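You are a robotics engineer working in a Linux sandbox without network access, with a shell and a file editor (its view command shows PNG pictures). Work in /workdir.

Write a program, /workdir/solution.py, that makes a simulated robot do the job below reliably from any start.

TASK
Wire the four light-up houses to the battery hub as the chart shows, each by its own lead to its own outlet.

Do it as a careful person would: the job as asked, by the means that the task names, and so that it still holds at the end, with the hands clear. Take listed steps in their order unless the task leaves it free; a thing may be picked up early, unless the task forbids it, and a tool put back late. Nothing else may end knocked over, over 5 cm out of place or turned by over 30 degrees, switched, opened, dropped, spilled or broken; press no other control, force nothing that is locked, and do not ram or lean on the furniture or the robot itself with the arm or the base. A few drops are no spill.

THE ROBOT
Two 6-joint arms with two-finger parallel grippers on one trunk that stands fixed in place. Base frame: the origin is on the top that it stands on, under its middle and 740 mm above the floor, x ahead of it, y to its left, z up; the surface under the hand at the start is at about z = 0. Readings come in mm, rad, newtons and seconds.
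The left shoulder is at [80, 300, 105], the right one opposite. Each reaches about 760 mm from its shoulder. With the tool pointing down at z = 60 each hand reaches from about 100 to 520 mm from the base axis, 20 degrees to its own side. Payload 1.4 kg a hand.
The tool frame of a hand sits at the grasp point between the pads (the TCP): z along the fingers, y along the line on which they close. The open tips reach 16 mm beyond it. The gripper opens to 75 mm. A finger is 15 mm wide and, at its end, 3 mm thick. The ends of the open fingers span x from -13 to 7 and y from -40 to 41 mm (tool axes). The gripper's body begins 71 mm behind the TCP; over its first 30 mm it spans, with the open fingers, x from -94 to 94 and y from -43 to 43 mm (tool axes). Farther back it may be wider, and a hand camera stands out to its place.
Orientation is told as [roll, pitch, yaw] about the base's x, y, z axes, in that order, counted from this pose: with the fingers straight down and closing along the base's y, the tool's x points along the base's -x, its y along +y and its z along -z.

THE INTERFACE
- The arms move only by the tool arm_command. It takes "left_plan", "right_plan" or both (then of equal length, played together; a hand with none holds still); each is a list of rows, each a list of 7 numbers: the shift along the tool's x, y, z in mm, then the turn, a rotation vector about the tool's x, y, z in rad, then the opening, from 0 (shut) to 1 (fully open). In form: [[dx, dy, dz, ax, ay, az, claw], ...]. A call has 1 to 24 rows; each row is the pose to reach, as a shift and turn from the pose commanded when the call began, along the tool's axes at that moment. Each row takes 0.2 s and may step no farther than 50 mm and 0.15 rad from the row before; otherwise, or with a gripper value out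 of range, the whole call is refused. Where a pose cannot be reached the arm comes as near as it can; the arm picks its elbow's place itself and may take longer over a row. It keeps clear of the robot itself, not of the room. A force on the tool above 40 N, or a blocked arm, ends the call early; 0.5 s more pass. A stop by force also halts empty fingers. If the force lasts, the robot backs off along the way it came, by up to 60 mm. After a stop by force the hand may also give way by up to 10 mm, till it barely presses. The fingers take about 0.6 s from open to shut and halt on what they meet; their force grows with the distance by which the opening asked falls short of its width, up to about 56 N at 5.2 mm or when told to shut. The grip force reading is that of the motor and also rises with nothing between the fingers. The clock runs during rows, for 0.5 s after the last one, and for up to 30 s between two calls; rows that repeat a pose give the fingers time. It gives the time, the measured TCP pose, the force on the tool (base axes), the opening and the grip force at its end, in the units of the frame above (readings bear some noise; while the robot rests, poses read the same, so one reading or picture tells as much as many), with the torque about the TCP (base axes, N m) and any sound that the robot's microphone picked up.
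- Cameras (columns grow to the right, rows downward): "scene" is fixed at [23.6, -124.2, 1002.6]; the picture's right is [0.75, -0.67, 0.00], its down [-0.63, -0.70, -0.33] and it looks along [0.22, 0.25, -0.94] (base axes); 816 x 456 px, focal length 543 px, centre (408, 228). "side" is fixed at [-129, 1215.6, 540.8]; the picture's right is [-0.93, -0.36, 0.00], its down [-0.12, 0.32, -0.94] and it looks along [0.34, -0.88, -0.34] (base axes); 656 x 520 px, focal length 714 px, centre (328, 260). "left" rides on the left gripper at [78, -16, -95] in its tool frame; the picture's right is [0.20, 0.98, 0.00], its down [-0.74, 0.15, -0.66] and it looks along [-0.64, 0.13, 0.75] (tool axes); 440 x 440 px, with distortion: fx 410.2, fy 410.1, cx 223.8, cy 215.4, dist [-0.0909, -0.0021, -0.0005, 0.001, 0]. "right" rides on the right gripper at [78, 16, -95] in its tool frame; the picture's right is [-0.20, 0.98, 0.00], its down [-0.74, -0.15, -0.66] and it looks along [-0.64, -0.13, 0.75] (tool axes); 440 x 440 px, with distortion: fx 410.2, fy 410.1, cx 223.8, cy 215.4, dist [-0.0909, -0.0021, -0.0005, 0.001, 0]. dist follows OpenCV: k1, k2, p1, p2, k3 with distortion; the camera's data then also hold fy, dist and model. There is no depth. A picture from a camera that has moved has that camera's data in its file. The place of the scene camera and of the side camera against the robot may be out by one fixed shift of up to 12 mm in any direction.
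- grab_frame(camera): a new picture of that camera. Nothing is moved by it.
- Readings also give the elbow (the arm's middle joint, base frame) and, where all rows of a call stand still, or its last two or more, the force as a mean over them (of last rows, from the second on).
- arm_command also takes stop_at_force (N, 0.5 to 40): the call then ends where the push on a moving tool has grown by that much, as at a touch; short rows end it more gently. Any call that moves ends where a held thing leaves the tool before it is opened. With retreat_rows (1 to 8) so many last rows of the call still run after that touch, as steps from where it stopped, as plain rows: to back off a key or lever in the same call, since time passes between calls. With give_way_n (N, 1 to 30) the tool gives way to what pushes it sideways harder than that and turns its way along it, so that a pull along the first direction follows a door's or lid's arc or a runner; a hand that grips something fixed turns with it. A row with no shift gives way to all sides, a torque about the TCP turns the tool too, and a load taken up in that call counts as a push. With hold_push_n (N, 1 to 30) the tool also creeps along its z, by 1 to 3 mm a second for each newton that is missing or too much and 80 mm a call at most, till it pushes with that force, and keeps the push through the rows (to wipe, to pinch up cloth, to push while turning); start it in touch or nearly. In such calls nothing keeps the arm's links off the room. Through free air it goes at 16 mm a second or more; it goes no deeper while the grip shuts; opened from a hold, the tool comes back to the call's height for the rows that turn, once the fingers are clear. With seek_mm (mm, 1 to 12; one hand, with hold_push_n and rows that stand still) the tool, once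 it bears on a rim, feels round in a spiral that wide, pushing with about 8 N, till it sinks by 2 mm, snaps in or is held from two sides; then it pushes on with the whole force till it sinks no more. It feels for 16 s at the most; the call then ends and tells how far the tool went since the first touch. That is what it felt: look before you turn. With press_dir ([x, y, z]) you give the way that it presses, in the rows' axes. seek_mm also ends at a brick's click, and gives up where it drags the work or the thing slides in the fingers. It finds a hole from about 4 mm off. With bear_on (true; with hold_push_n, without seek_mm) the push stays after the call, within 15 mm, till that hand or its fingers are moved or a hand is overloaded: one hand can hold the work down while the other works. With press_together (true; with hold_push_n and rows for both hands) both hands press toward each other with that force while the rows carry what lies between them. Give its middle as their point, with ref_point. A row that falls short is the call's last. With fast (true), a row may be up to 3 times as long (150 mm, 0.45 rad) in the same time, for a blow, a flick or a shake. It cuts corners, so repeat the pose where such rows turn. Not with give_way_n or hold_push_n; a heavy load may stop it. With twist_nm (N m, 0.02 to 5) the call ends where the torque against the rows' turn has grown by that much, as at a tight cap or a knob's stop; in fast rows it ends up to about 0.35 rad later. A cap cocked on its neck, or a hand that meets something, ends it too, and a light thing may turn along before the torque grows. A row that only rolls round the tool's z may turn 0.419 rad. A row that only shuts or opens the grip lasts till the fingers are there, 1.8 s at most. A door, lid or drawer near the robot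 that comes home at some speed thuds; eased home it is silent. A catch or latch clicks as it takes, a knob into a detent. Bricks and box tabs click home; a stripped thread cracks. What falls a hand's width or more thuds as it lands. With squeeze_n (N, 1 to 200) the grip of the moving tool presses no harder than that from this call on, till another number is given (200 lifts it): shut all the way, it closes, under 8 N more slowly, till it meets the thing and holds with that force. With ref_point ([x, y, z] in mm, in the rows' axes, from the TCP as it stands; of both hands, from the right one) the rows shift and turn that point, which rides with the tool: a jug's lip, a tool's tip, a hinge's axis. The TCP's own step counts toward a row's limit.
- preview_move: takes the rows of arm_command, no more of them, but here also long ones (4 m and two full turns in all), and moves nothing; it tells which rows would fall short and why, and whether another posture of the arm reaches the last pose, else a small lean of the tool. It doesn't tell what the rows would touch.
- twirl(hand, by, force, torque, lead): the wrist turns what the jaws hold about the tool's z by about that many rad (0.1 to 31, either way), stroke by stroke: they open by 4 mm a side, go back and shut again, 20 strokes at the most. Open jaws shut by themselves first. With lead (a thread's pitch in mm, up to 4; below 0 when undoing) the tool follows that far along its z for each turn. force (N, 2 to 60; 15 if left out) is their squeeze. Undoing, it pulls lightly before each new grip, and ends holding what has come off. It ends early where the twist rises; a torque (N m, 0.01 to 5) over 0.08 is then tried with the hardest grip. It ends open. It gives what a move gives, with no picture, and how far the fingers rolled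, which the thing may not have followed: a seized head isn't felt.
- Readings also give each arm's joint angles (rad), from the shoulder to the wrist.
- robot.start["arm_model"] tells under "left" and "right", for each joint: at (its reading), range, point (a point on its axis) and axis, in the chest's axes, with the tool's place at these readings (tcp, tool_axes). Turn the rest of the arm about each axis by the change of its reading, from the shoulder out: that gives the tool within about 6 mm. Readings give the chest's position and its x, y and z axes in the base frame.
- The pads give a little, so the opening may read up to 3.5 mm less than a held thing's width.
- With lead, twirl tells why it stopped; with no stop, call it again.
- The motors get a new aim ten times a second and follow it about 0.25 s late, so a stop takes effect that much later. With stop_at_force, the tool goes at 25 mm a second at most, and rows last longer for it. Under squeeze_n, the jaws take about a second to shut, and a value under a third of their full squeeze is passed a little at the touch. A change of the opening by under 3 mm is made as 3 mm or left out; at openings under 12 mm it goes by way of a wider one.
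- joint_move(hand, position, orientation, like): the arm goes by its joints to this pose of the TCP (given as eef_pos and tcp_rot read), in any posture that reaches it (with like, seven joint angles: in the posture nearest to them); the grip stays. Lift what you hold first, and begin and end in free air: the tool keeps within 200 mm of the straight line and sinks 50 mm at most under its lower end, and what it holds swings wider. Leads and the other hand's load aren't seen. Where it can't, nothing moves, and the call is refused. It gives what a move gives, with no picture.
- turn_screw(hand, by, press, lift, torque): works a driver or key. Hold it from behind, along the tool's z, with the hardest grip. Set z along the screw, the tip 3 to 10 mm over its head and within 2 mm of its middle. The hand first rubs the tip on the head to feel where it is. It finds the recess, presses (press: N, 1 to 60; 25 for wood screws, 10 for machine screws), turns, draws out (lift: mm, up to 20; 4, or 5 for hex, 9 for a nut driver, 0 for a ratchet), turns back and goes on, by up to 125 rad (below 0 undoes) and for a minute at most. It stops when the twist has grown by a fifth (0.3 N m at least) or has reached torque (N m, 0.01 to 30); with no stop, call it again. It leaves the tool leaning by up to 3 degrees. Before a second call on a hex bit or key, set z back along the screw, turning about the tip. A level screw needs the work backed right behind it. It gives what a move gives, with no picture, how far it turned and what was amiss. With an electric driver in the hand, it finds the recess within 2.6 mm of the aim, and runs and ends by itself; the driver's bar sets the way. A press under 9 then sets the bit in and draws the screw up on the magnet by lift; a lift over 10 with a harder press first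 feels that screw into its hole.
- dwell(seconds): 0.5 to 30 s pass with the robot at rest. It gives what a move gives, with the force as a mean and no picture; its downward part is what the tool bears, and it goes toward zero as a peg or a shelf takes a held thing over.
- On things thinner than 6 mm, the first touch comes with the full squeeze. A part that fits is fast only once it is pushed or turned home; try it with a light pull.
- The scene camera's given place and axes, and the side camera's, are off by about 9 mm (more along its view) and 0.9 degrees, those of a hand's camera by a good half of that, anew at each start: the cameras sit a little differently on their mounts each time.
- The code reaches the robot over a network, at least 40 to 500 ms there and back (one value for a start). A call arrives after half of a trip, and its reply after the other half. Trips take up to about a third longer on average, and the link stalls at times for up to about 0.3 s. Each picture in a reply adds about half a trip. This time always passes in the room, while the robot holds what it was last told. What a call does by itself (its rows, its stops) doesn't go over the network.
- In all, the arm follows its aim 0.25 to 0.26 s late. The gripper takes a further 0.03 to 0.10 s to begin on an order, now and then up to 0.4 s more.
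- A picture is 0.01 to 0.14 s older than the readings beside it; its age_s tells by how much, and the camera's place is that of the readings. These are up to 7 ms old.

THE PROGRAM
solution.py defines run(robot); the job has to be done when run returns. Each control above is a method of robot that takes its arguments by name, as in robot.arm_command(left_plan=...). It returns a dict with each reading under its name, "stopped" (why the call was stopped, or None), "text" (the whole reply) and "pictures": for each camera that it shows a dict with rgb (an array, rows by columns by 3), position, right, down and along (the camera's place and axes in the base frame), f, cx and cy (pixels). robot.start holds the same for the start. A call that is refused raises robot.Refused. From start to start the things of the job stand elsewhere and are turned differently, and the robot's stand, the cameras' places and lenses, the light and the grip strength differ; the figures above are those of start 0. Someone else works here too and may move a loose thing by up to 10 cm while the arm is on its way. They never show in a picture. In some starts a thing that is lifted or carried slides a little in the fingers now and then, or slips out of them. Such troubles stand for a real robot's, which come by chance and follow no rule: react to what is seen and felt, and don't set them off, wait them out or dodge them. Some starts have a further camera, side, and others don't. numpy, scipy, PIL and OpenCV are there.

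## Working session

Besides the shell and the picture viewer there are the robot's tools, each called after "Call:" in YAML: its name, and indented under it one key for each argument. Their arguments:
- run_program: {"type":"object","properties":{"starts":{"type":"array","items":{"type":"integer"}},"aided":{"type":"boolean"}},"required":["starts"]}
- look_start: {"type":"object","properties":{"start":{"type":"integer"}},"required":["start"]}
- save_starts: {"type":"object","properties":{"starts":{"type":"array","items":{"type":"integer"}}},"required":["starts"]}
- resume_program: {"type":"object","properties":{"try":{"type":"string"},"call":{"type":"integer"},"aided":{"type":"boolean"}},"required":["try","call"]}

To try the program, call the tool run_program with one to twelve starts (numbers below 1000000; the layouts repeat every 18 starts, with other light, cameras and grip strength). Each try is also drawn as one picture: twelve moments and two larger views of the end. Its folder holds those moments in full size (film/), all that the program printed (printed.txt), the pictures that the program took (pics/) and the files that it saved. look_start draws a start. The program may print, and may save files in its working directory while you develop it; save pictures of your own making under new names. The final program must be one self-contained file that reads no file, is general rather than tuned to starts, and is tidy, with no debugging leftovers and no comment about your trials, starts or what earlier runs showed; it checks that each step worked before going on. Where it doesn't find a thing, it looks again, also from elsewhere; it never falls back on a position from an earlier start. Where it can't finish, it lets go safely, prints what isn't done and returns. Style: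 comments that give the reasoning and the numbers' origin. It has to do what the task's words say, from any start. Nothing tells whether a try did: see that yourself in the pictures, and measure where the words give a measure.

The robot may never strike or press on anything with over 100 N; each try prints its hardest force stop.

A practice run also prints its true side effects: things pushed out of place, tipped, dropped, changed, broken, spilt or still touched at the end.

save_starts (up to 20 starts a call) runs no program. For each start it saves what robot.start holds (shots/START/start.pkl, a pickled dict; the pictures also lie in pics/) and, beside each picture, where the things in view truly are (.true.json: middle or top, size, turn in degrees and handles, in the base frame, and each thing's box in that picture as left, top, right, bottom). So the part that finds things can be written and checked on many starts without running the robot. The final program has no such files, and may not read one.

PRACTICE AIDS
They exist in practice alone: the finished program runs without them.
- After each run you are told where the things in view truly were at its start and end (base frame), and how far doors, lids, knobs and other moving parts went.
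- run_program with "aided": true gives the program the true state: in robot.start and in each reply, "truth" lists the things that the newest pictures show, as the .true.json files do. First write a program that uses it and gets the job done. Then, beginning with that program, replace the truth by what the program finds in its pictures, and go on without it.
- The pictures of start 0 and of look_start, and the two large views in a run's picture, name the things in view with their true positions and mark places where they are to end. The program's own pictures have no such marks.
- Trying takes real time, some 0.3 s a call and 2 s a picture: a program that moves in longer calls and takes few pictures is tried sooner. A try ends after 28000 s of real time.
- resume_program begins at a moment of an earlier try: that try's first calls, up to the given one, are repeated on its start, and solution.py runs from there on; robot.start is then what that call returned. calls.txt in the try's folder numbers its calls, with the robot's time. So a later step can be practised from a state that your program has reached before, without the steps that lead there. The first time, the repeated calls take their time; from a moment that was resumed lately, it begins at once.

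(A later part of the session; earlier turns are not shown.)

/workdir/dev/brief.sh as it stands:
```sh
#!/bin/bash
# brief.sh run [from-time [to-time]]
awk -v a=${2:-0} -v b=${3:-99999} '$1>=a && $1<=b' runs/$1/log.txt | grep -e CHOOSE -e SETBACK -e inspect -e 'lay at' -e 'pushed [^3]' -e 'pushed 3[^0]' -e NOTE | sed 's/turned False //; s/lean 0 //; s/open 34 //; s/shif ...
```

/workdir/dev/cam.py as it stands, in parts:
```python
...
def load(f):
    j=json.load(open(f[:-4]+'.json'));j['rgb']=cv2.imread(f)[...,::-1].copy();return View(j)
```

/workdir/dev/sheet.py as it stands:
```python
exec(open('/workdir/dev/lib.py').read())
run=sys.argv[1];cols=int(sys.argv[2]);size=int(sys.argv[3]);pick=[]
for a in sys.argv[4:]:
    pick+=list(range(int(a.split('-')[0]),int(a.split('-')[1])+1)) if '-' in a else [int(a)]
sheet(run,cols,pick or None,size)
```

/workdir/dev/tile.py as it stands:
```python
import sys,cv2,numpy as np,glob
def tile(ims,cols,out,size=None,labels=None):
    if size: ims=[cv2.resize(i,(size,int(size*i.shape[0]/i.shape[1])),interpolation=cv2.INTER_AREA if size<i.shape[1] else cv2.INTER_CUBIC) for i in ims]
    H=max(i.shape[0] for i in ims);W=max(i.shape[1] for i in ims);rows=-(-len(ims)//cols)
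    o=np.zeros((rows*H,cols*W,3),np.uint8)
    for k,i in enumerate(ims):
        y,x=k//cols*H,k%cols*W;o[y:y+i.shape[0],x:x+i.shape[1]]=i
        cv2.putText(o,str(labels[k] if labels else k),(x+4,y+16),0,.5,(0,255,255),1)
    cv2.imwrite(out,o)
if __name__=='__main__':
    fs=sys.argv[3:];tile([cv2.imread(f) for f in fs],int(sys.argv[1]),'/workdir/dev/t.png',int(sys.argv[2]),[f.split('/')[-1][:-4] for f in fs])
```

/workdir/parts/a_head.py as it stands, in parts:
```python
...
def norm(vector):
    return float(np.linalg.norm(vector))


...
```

```bash
cd /workdir; dev/brief.sh 015_start0; grep errors -A1 runs/015_start*/log.txt | cut -c1-150; grep fixtures runs/015_start*/log.txt | cut -c1-250
```

```text
 98 v15 CHOOSE red [393. 77. 6] 87 right lean -0.3 open 26 outlet 4 3.7
 169 v32 inspect red outlet 4 [0.4 -0. 0.2] [1.9 0.4 0.3] support 1.0 95 inside 1.0
 169 v32 CHOOSE white [357. 242. 5] -66 left its house 0.4
 227 v45 inspect white its house [-0. 0.1 0.3] [1.1 0.4 0.5] support 0.95 95 inside 1.0
 227 v45 CHOOSE red [350. 94. 4] 92 left tilt 0.3 turned True None 3.9
 253 v50 lay at [220. -100. 7.5] 0
 271 v51 CHOOSE white [325. 204. 8] -65 left outlet 3 0.4
 333 v66 inspect white outlet 3 [0.1 -0.1 0.2] [0.2 -0.1 -0.1] support 1.0 95 inside 1.0
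 333 v66 CHOOSE yellow [311. 108. 9] 117 left tilt 0.3 turned True None 3.5
 360 v72 lay at [260. 40. 7.5] 17
 379 v73 CHOOSE yellow [261. 49. 18] 31 left outlet 1 0.3
 392 v74 NOTE cords [-24. -22. -2. 0. 10] landing -4
 450 v90 inspect yellow outlet 1 [-0. -0.1 0.2] [0.9 -0.6 -0.1] support 1.0 91 inside 1.0
 450 v90 CHOOSE yellow [258. 109. 10] 100 left tilt 0.3 turned True None 3.5
 480 v96 lay at [260. 40. 7.5] 17
 496 v97 CHOOSE yellow [260. 45. 10] 19 left its house 1.2
 560 v112 inspect yellow its house [0.8 0.2 -0.3] [2.1 0.5 0.5] support 0.99 97 inside 1.0
 560 v112 CHOOSE blue [233. 306. 8] -63 left outlet 2 0.6
 567 v113 SETBACK the blue plug needs another grip
 567 v113 CHOOSE blue [266. 305. 6] -56 left lean -0.3 open 26 outlet 2 4.1
 570 v114 NOTE cords [-44. -42. -40. -38. -36. -32. -30. -28. -26. -24. -22. -20. -18. -16. -12. -10. -8. -6. -4] landing 0
 630 v130 inspect blue outlet 2 [0.1 -0.1 0.3] [0.6 0. -0.2] support 1.0 91 inside 1.0
 630 v130 CHOOSE blue [242. 290. 9] 107 left turned True None 3.3
 639 v131 SETBACK the blue plug is no longer where it was
 639 v131 CHOOSE blue [279. 249. 7] -1 left lean 0.15 open 26 its house 2.6
 649 v132 NOTE cords [-18. -16. -12. -10. -8. -4. -2. 0. 2. 4. 6. 8. 10. 12. 14. 16. 18] landing -32
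 679 v142 SETBACK the blue plug is not held well: the fingers are 0.0 mm apart
 689 v143 CHOOSE blue [335. 258. 6] 13 left its house 1.8
 694 v144 NOTE cords [-44. -42. -34. -32. -30. -28. -22. -20. -18. -16] landing 0
 742 v158 NOTE missed [0.1 -5.1 6.2]
 777 v168 inspect blue its house [1.5 0.5 -0.4] [3. 0.8 0.5] support 0.83 88 inside 1.0
 777 v168 CHOOSE red [213. 233. 8] 89 left tilt 0.3 turned True None 3.5
 791 v169 SETBACK the red plug is no longer where it was
 791 v169 CHOOSE red [208. 121. 10] -148 left open 26 its house 0.9
 800 v170 SETBACK the red plug needs another grip
 800 v170 CHOOSE red [206. 119. 8] -149 left tilt 0.1 None 3.7
 804 v171 NOTE cords [-44. -42. -40. -38. -36. -34. -32. 12. 18. 20. 22. 24] landing -4
 817 v176 SETBACK the fingers do not get down by the red plug
 832 v177 CHOOSE red [210. 118. 8] -149 left open 26 its house 1.6
 844 v178 SETBACK the red plug needs another grip
 844 v178 CHOOSE red [205. 119. 9] -149 left tilt 0.3 turned True None 4.0
 872 v184 lay at [280. 240. 7.5] 52
 906 v187 CHOOSE red [303. 228. 3] 50 left its house 1.2
 913 v188 NOTE cords [-42. -40. -38] landing 0
 962 v202 inspect red its house [-0.4 0.1 -0.4] [1. 1.6 1.3] support 0.9 90 inside 1.0
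 968 v203 inspect blue its house [1.1 0.4 -0.4] [0.7 0.4 -0.3] support 1.0 72 inside 1.0
 972 v204 inspect blue outlet 2 [0.1 0. 0.2] [1.1 0.4 -0.3] support 0.99 82 inside 1.0
 972 v204 inspect red outlet 4 [-0. 0.7 -0.2] [1.5 -0.2 -2. ] support 1.0 88 inside 1.0
 972 v204 inspect white outlet 3 [0.1 -0. 0.2] [0.1 0. -0.1] support 1.0 84 inside 1.0
 972 v204 inspect yellow outlet 1 [-0.7 0. 0.1] [1.7 -0.2 -0.3] support 1.0 82 inside 1.0
 977 v205 inspect red its house [-1.1 -0.2 -0.5] [1.9 0.6 1.6] support 1.0 81 inside 1.0
 980 v206 inspect white its house [-0.4 -0.1 -0.3] [1.2 0.5 0.7] support 1.0 82 inside 1.0
 984 v207 inspect yellow its house [-0.7 -0.2 -0.4] [1.9 0.6 1. ] support 1.0 82 inside 1.0
runs/015_start0/log.txt:   70 v12  errors [[-0.01  0.43 -0.14  2.72  1.84 -4.48  4.15 -3.94  1.02]
runs/015_start0/log.txt- [0.69 -0.01  0.07  0.57  2.04 -1.12 -4.15  3.94 -3.03]]
--
runs/015_start12/log.txt:   61 v12  errors [[-0.19  0.39 -0.3   3.1  -2.47 -4.78  1.85  1.91  0.52]
runs/015_start12/log.txt- [0.12  0.23  0.18  2.27  0.19 -0.76 -1.85 -1.91  0.94]]
--
runs/015_start7/log.txt:   59 v12  errors [[0.23  0.36 -0.4   1.44  2.64  0.92  0.63 -0.94  1.04]
runs/015_start7/log.txt- [0.34  0.45 -0.23  0.4   1.03  1.68 -0.63  0.94  2.13]]
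runs/015_start0/log.txt:   70 v12  fixtures [[416,305, 0], (0.8), 183, 255), [415,405, 0], (0.6), 186, 255), [413,506, 0], (0.8), 187, 254), [420,-108, 0], (0.9), 178, 248), [418,103, 0], (0.6), 423, 0)]
runs/015_start12/log.txt:   61 v12  fixtures [[412,299, 0], (-0.2), 184, 248), [412,198, 0], (-0.2), 188, 268), [413,401, 0], (-0.0), 187, 234), [411,-212, 0], (-0.0), 183, 225), [412,-2, 0], (-0.2), 426, 0)]
runs/015_start7/log.txt:   59 v12  fixtures [[418,305, 0], (0.4), 184, 263), [418,405, 0], (0.1), 185, 282), [420,203, 0], (0.2), 185, 225), [422,-207, 0], (0.7), 182, 267), [421, 3, 0], (0.2), 423, 0)]
```

View /workdir/runs/015_start0/film.png

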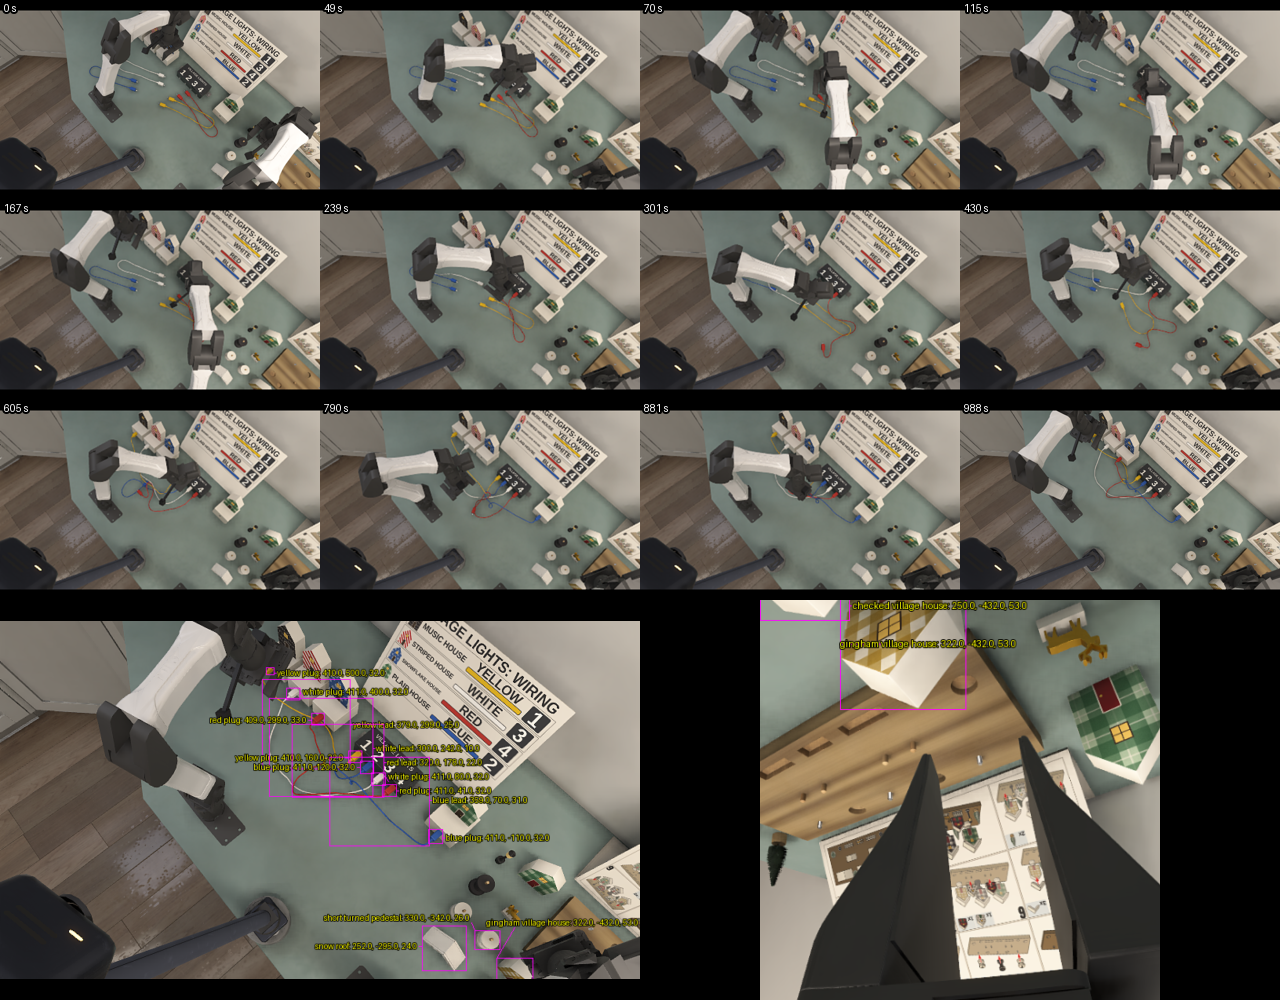

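```bash
cd /workdir && dev/brief.sh 015_start7 | grep -v "inspect"; ls runs/015_start7/film; python3 - <<'E'
import cv2,glob,sys
sys.path.insert(0,'dev')
from tile import tile
ims=[];tags=[]
for r in ('015_start7','014_start3'):
    F=sorted(glob.glob(f'runs/{r}/film/*.*g'))
    for f in F[3:12]:
        im=cv2.imread(f);ims.append(im[60:420,150:650]);tags.append(r[-6:]+f.split('/')[-1][:12])
tile(ims,4,'dev/t.png',480,tags)
E
```

```text
 80 v15 CHOOSE white [392. 133. 5] -83 left lean 0.15 open 26 its house 1.1
 124 v31 CHOOSE red [390. -29. 7] 95 right lean -0.3 open 26 outlet 4 1.8
 174 v48 CHOOSE red [348. -10. 6] 91 right None 3.0
 180 v49 NOTE cords [-44. -42. -40. -38. -36. 12] landing -4
 189 v54 SETBACK the fingers do not get down by the red plug
 196 v55 CHOOSE red [348. -13. 4] 79 right None 3.0
 200 v56 NOTE cords [-44. -42] landing 0
 212 v62 lay at [320. 60. 7.5] 34
 224 v63 CHOOSE white [346. 162. 10] -91 left outlet 3 1.0
 282 v83 CHOOSE red [320. 61. 9] 54 left lean -0.15 open 26 its house 1.2
 287 v84 NOTE cords [-18. -16. -14. 10] landing 0
 325 v98 CHOOSE blue [287. 171. 8] -88 left outlet 2 0.7
 332 v99 NOTE cords [-44. -38. 14. 16. 18. 20. 22. 24] landing 0
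 379 v118 CHOOSE blue [260. 144. 8] -86 left None 3.0
 387 v119 NOTE cords [-44. 8. 10. 12. 14. 16. 18] landing -8
 406 v126 lay at [200. 120. 7.5] 34
 422 v127 CHOOSE yellow [253. 11. 6] 91 right outlet 1 1.1
 435 v128 SETBACK the yellow plug needs another grip
 435 v128 CHOOSE yellow [249. 22. 10] -90 left outlet 1 1.2
 449 v129 SETBACK the yellow plug needs another grip
 449 v129 CHOOSE yellow [252. 17. 10] 91 right outlet 1 1.6
 464 v130 NOTE cords [-42. -40. -38. -34. -32. -22. -20. 10] landing -4
 511 v152 NOTE missed [1.5 1.3 3.6]
 532 v159 CHOOSE yellow [215. 41. 12] 88 right None 3.0
 539 v160 NOTE cords [-28. -26. -16. -10. -8. -6. -4. -2. 0. 2. 4. 6. 12. 16. 18. 20. 22. 24] landing -32
 549 v163 SETBACK the yellow plug is no longer where it was
 558 v164 CHOOSE yellow [236. 67. 9] 55 right None 3.0
 574 v172 lay at [280. 40. 7.5] -17
 585 v173 CHOOSE yellow [284. 47. 10] -8 left its house 1.2
 629 v186 CHOOSE blue [202. 113. 11] 23 right lean -0.3 open 26 its house 2.4
00_0s.png
01_28s.png
02_80s.png
03_103s.png
04_132s.png
05_166s.png
06_237s.png
07_296s.png
08_366s.png
09_457s.png
10_632s.png
11_700s.png
```

View /workdir/dev/t.png

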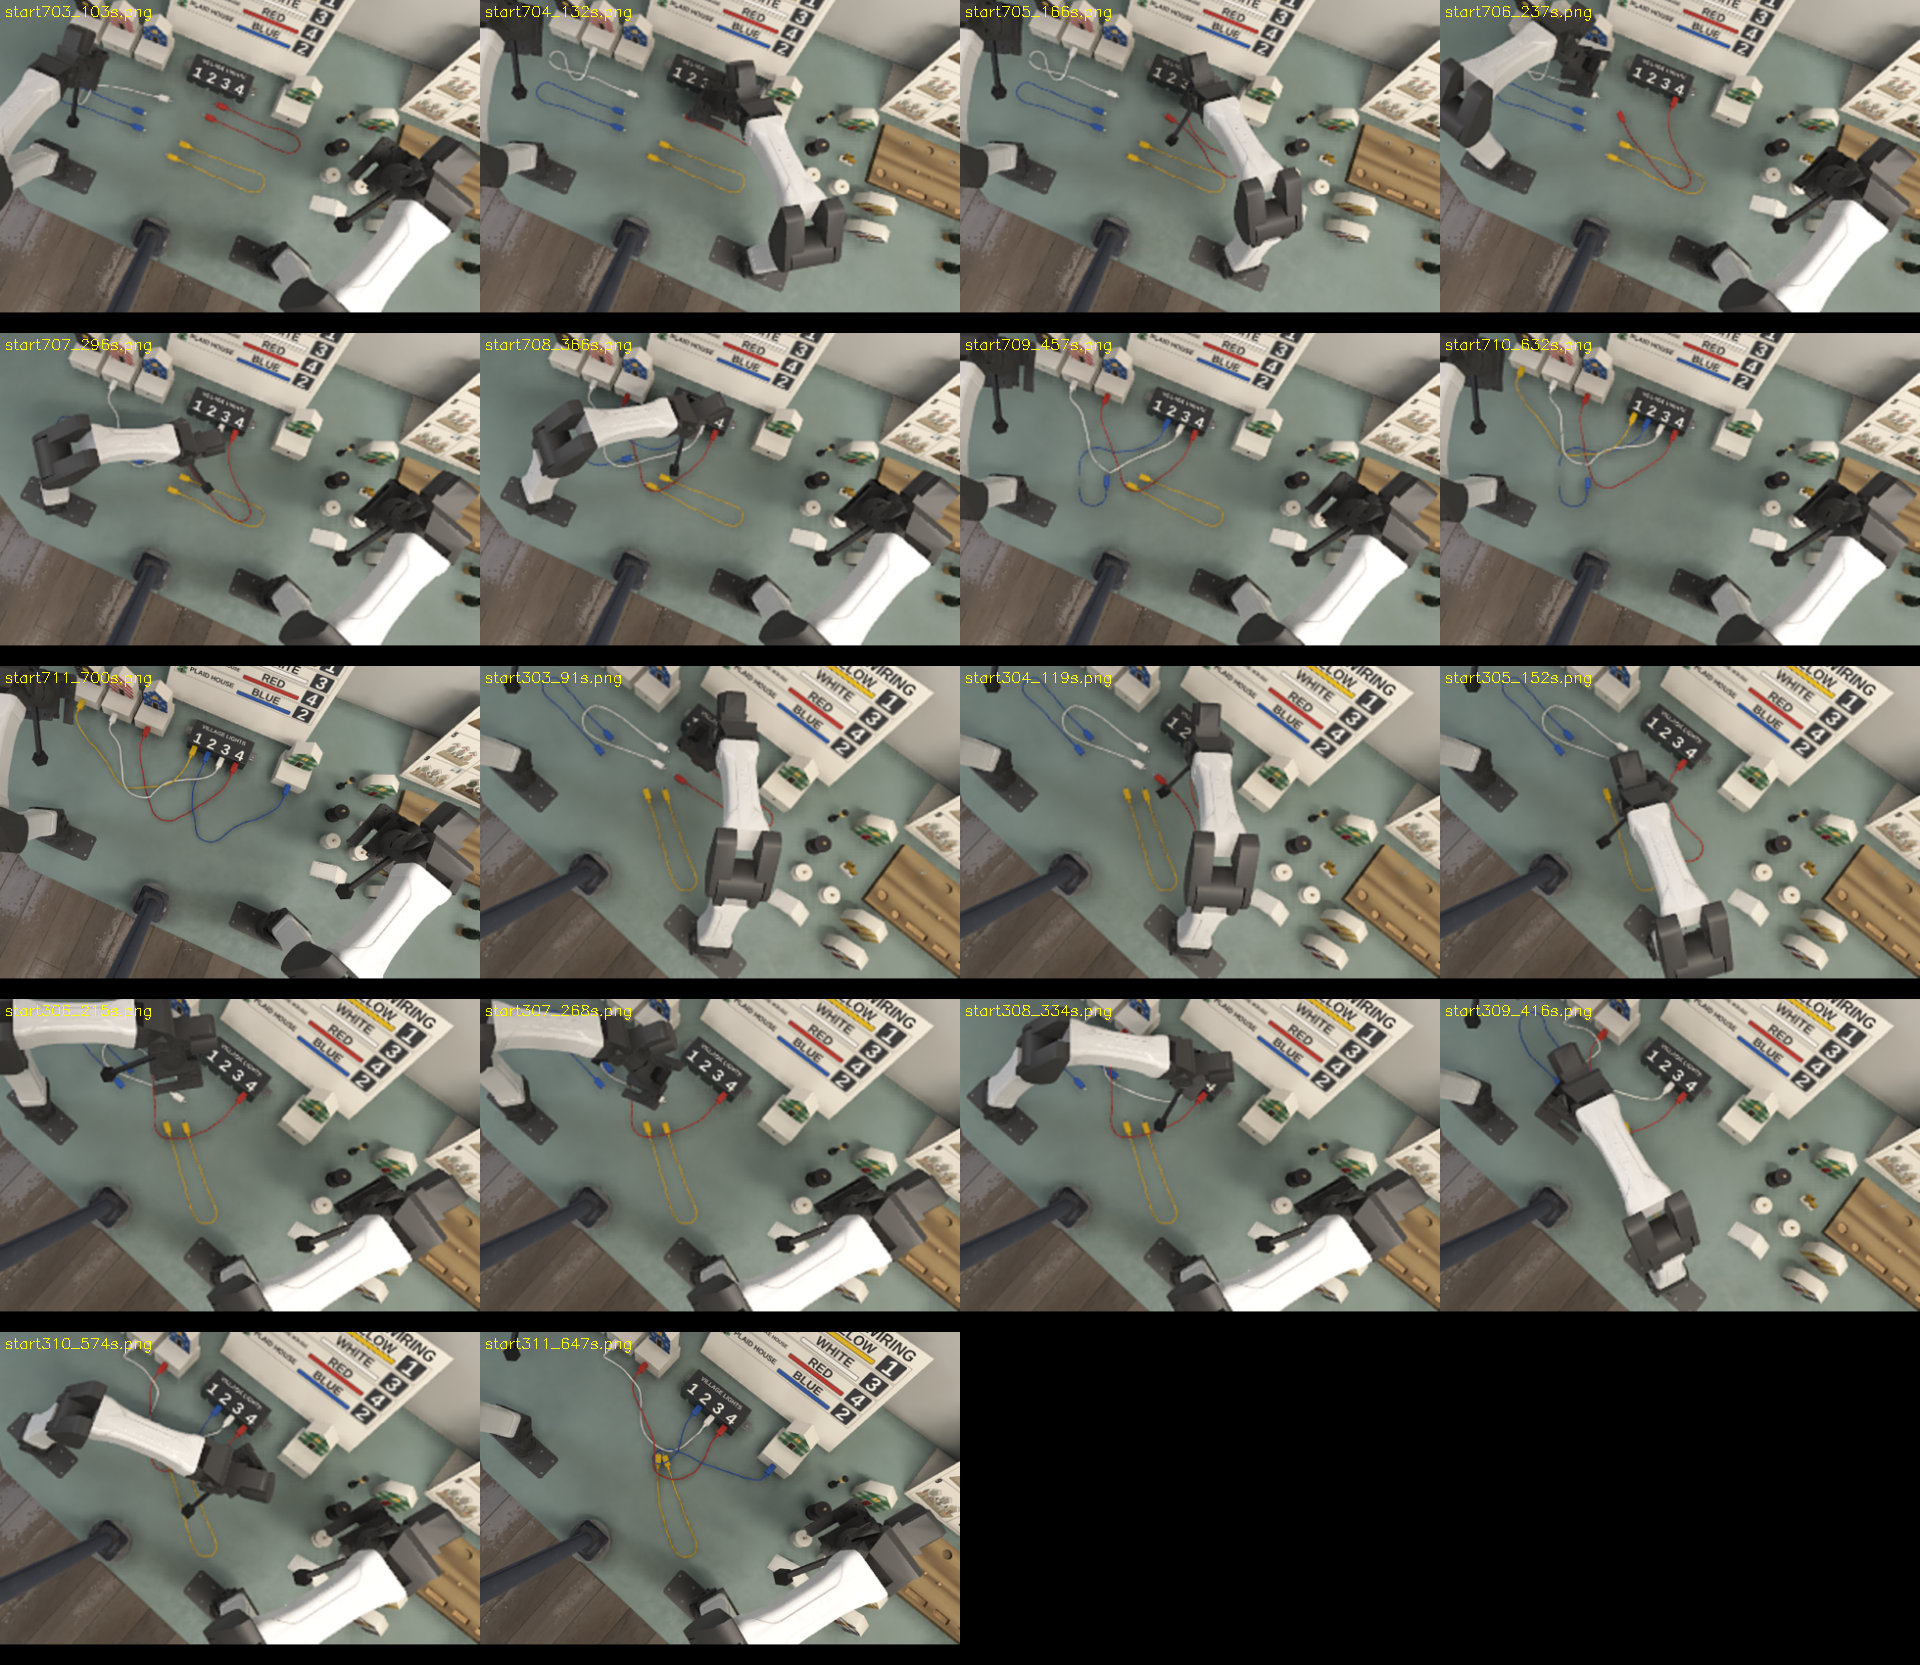

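```bash
cd /workdir && cat > dev/t7.py <<'E'
import json,glob,itertools,numpy as np
HUB={0:100,2:50,11:50,14:290}
S={'y':(60,400),'w':(-20,300),'r':(-60,200),'b':(-210,20)}
def U(a,b):
    h=(b-a)/2;d=np.sqrt(2*(470/np.pi)**2-h*h)-5;t=np.linspace(0,np.pi,60)
    P=np.c_[388-d*np.sin(t),(a+b)/2-h*np.cos(t)]
    return np.r_[P,[[400,a],[400,b],[415,a],[415,b]]],d,h,(a+b)/2
tot={}
for s in range(18):
    P={}
    for f in glob.glob(f'shots/{s}/pics/*.true.json'):
        for t in json.load(open(f))['things']:
            if 'plug' in t['name']: P.setdefault(t['name'][0],set()).add((t['centre'][0],t['centre'][1]-HUB.get(s,0)))
    C={}
    for x in S:
        c,d,h,m=U(*S[x])
        for y in S:
            if x==y: continue
            p=np.array(sorted(P[y]));dist=np.linalg.norm(p[:,None]-c,axis=2).min(1);ins=(np.maximum(388-p[:,0],0)/d)**2+((p[:,1]-m)/h)**2<1
            C[x,y]=np.clip((45-dist)/25,0,1).sum()+0.5*(ins[0]!=ins[1])+.15*ins.sum()
    R=sorted((sum(C[o[i],o[j]] for i in range(4) for j in range(i+1,4)),''.join(o)) for o in itertools.permutations('ywrb'))
    for c,o in R: tot[o]=tot.get(o,0)+c/18
    D={o:c for c,o in R}
    print(s,[(o,round(float(c),1)) for c,o in R[:3]],'rwyb',round(D['rwyb'],1),'worst',round(R[-1][0],1))
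print(sorted((round(float(v),1),k) for k,v in tot.items()))
E
python3 dev/t7.py
```

```text
0 [('yrbw', 2.3), ('ybrw', 3.2), ('yrwb', 3.2)] rwyb 5.4 worst 10.4
1 [('rwyb', 2.0), ('yrbw', 2.8), ('yrwb', 2.8)] rwyb 2.0 worst 8.4
2 [('brwy', 2.3), ('bwyr', 3.3), ('rbwy', 3.3)] rwyb 3.9 worst 7.3
3 [('rbwy', 4.2), ('byrw', 5.6), ('brwy', 5.6)] rwyb 8.2 worst 11.9
4 [('rybw', 3.2), ('wryb', 3.2), ('bwry', 4.1)] rwyb 4.2 worst 6.8
5 [('wybr', 0.6), ('wyrb', 0.9), ('bwyr', 1.1)] rwyb 3.5 worst 4.5
6 [('ybwr', 3.1), ('bywr', 3.3), ('ybrw', 3.4)] rwyb 9.6 worst 9.8
7 [('byrw', 2.2), ('bwyr', 3.4), ('ybrw', 3.8)] rwyb 10.0 worst 11.7
8 [('wybr', 1.3), ('ybwr', 1.3), ('ybrw', 1.8)] rwyb 2.5 worst 5.2
9 [('rwyb', 1.7), ('wryb', 2.0), ('wyrb', 2.0)] rwyb 1.7 worst 6.5
10 [('rybw', 3.1), ('yrbw', 3.1), ('rbwy', 3.2)] rwyb 4.6 worst 7.6
11 [('ybwr', 1.5), ('wryb', 1.7), ('wybr', 1.7)] rwyb 2.8 worst 4.1
12 [('wyrb', 1.5), ('ywrb', 1.8), ('wryb', 2.8)] rwyb 4.0 worst 9.2
13 [('ybwr', 1.0), ('wybr', 1.9), ('ywbr', 1.9)] rwyb 3.7 worst 5.1
14 [('wybr', 1.9), ('wyrb', 1.9), ('bwyr', 2.0)] rwyb 4.4 worst 5.3
15 [('bwyr', 1.0), ('bywr', 1.3), ('ybwr', 1.6)] rwyb 8.2 worst 8.5
16 [('bwyr', 1.6), ('bwry', 1.6), ('wyrb', 2.0)] rwyb 2.9 worst 4.1
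17 [('ybwr', 1.0), ('wybr', 2.4), ('bwyr', 2.9)] rwyb 5.7 worst 8.3
[(3.7, 'ybwr'), (3.8, 'yrbw'), (3.9, 'bwyr'), (3.9, 'ybrw'), (4.1, 'wybr'), (4.1, 'wyrb'), (4.5, 'rybw'), (4.6, 'bwry'), (4.6, 'bywr'), (4.6, 'rbwy'), (4.7, 'brwy'), (4.7, 'byrw'), (4.7, 'wryb'), (4.8, 'rwyb'), (4.8, 'ywbr'), (4.8, 'ywrb'), (4.9, 'yrwb'), (5.0, 'wbyr'), (5.3, 'rbyw'), (5.4, 'bryw'), (5.5, 'rywb'), (5.6, 'wbry'), (5.6, 'wrby'), (5.7, 'rwby')]
```

```bash
cd /workdir && awk '($1>=178 && $1<=190) || ($1>=420 && $1<=466)|| ($1>=538 && $1<=550)' runs/015_start7/log.txt | grep -v "sight\|travel" | cut -c1-140; python3 dev/sheet.py 015_start7 4 400 49 50 51 54 127 128 129 130 160-163
```

```text
  180 v49     note red [[349,-13, 7], 80, 0.95, 69)]
  180 v49     note yellow [[251,20, 8], 93, 0.83, 41)]
  180 v49     note white [[346,165, 9], -90, 0.81, 33)]
  180 v49  NOTE cords [-44. -42. -40. -38. -36.  12] landing -4
  183 v50       fit [347.6 -12.    7.5] 80 0.95 68
  183 v50     down 19 -4 miss [2.4 0.6 0. ] [1.  0.6 0.1]
  184 v51       fit [347.4 -10.5   6.5] 80 0.89 71
  184 v51     down 0 -4 miss [1.9 -0.5 -7.5] [0.9 -0.1  0.5]
  186 v52       fit [349.3 -13.1   6.7] 80 0.87 72
  186 v52     down 0 -4 miss [-2.9  1.2 -8. ] [1.   1.3 -0.1]
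  187 v53       fit [349.1 -13.5   7. ] 79 0.88 73
  187 v53     down 0 -4 miss [-3.1  2.4 -8.3] [1.   1.7 -0.5]
  189 v54       fit [347.9 -11.8   6.7] 80 0.89 73
  189 v54     down 0 -4 miss [-1.1  2.4 -8.2] [1.5 0.9 0.5]
  189 v54  SETBACK the fingers do not get down by the red plug
  422 v127    note blue [[201,111,10], 23, 0.96, 82)]
  422 v127 CHOOSE yellow [253.  11.   6] 91 right tilt 0.5 turned False lean 0 open 34 shift 0.0 outlet 1 1.1
  435 v128    note yellow [[249,22,10], -90, 0.88, 62), [215,42,11], 87, 0.73, 39)]
  435 v128 SETBACK the yellow plug needs another grip
  435 v128 CHOOSE yellow [249.  22.  10] -90 left tilt 0.5 turned False lean 0 open 34 shift 0.0 outlet 1 1.2
  449 v129    note yellow [[252,17,10], 91, 0.99, 76), [218,40,11], 86, 0.98, 92)]
  449 v129 SETBACK the yellow plug needs another grip
  449 v129 CHOOSE yellow [252.  17.  10] 91 right tilt 0.5 turned False lean 0 open 34 shift 0.0 outlet 1 1.6
  464 v130    note yellow [[250,24, 9], 92, 0.9, 59), [215,41,12], 88, 0.75, 43)]
  464 v130 NOTE cords [-42. -40. -38. -34. -32. -22. -20.  10] landing -4
  466 v131      fit [249.7  21.3   9.9] 91 0.85 76
  466 v131    down 19 -4 miss [-4.1  4.1  1.7] [-0.5 -1.8 -0.5]
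  539 v160    note yellow [[224,50,12], 48, 0.87, 66)]
  539 v160    note blue [[200,116,10], 20, 0.86, 76)]
  539 v160 NOTE cords [-28. -26. -16. -10.  -8.  -6.  -4.  -2.   0.   2.   4.   6.  12.  16.  18.  20.  22.  24] landing -32
  545 v161      fit [225.   51.5   9.7] 47 0.83 58
  545 v161    down 19 -32 miss [0.1  2.1 -0.3] [5.  -1.7 -0.7]
  547 v162      fit [227.2  55.   10.1] 47 0.77 62
  547 v162    down 0 -32 miss [-1.4  1.5  0.5] [0.5 2.  0.1]
  549 v163      fit [236.   63.3   4. ] 38 0.27 63
  549 v163 SETBACK the yellow plug is no longer where it was
```

View /workdir/dev/t.png

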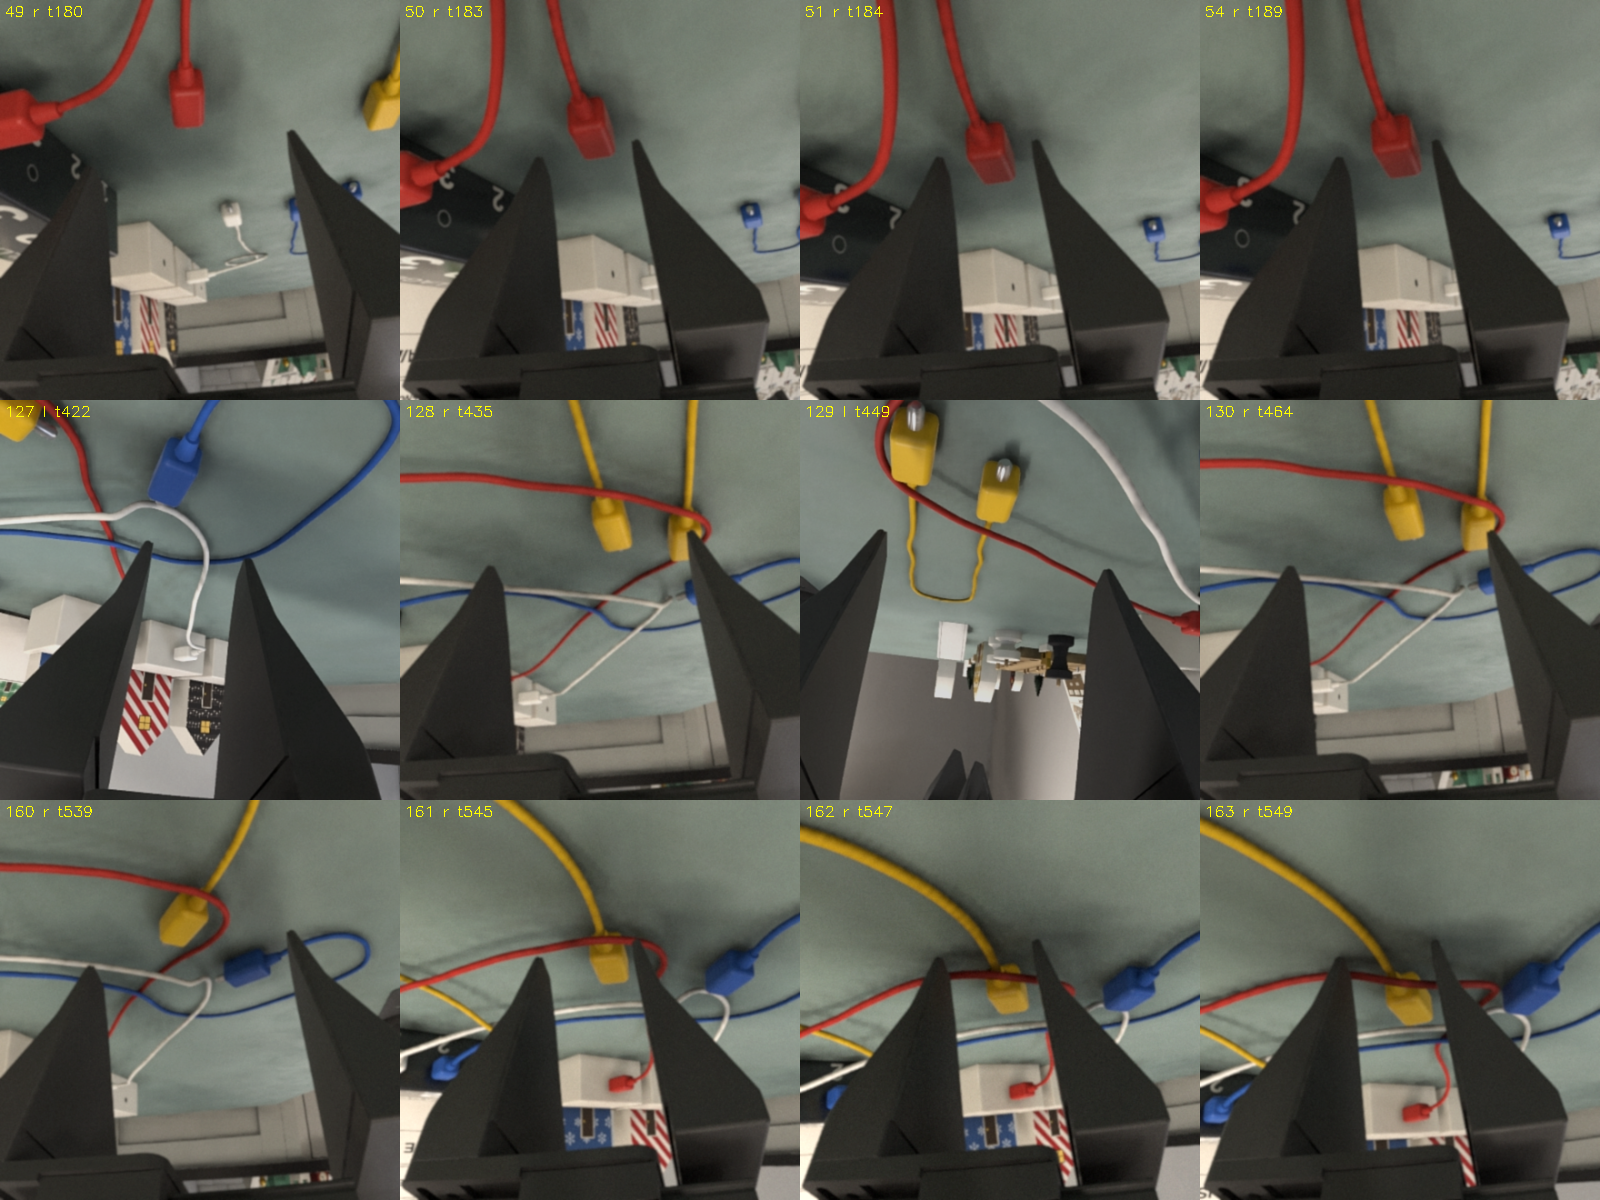

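```bash
cd /workdir && python3 dev/sheet.py 015_start0 4 400 113 131 132 136 141 158 170 171 176 178 202 205; awk '($1>=804 && $1<=818)' runs/015_start0/log.txt | grep down | cut -c1-100
```

```text
  807 v172    down 19 -4 miss [0.7 1.7 2.8] [-1.4  0.6  0.3]
  809 v173    down 0 -4 miss [0.6 0.6 3.6] [3.  3.  1.3]
  812 v174    down 0 -4 miss [0.1 2.1 4. ] [-3.2 -0.5 -0.1]
  815 v175    down 0 -4 miss [3.2 -0.5 -4. ] [2.7 -3.2 -0.7]
  817 v176    down 0 -4 miss [0.8 2.  5.3] [0.6 4.6 1.8]
  817 v176 SETBACK the fingers do not get down by the red plug
```

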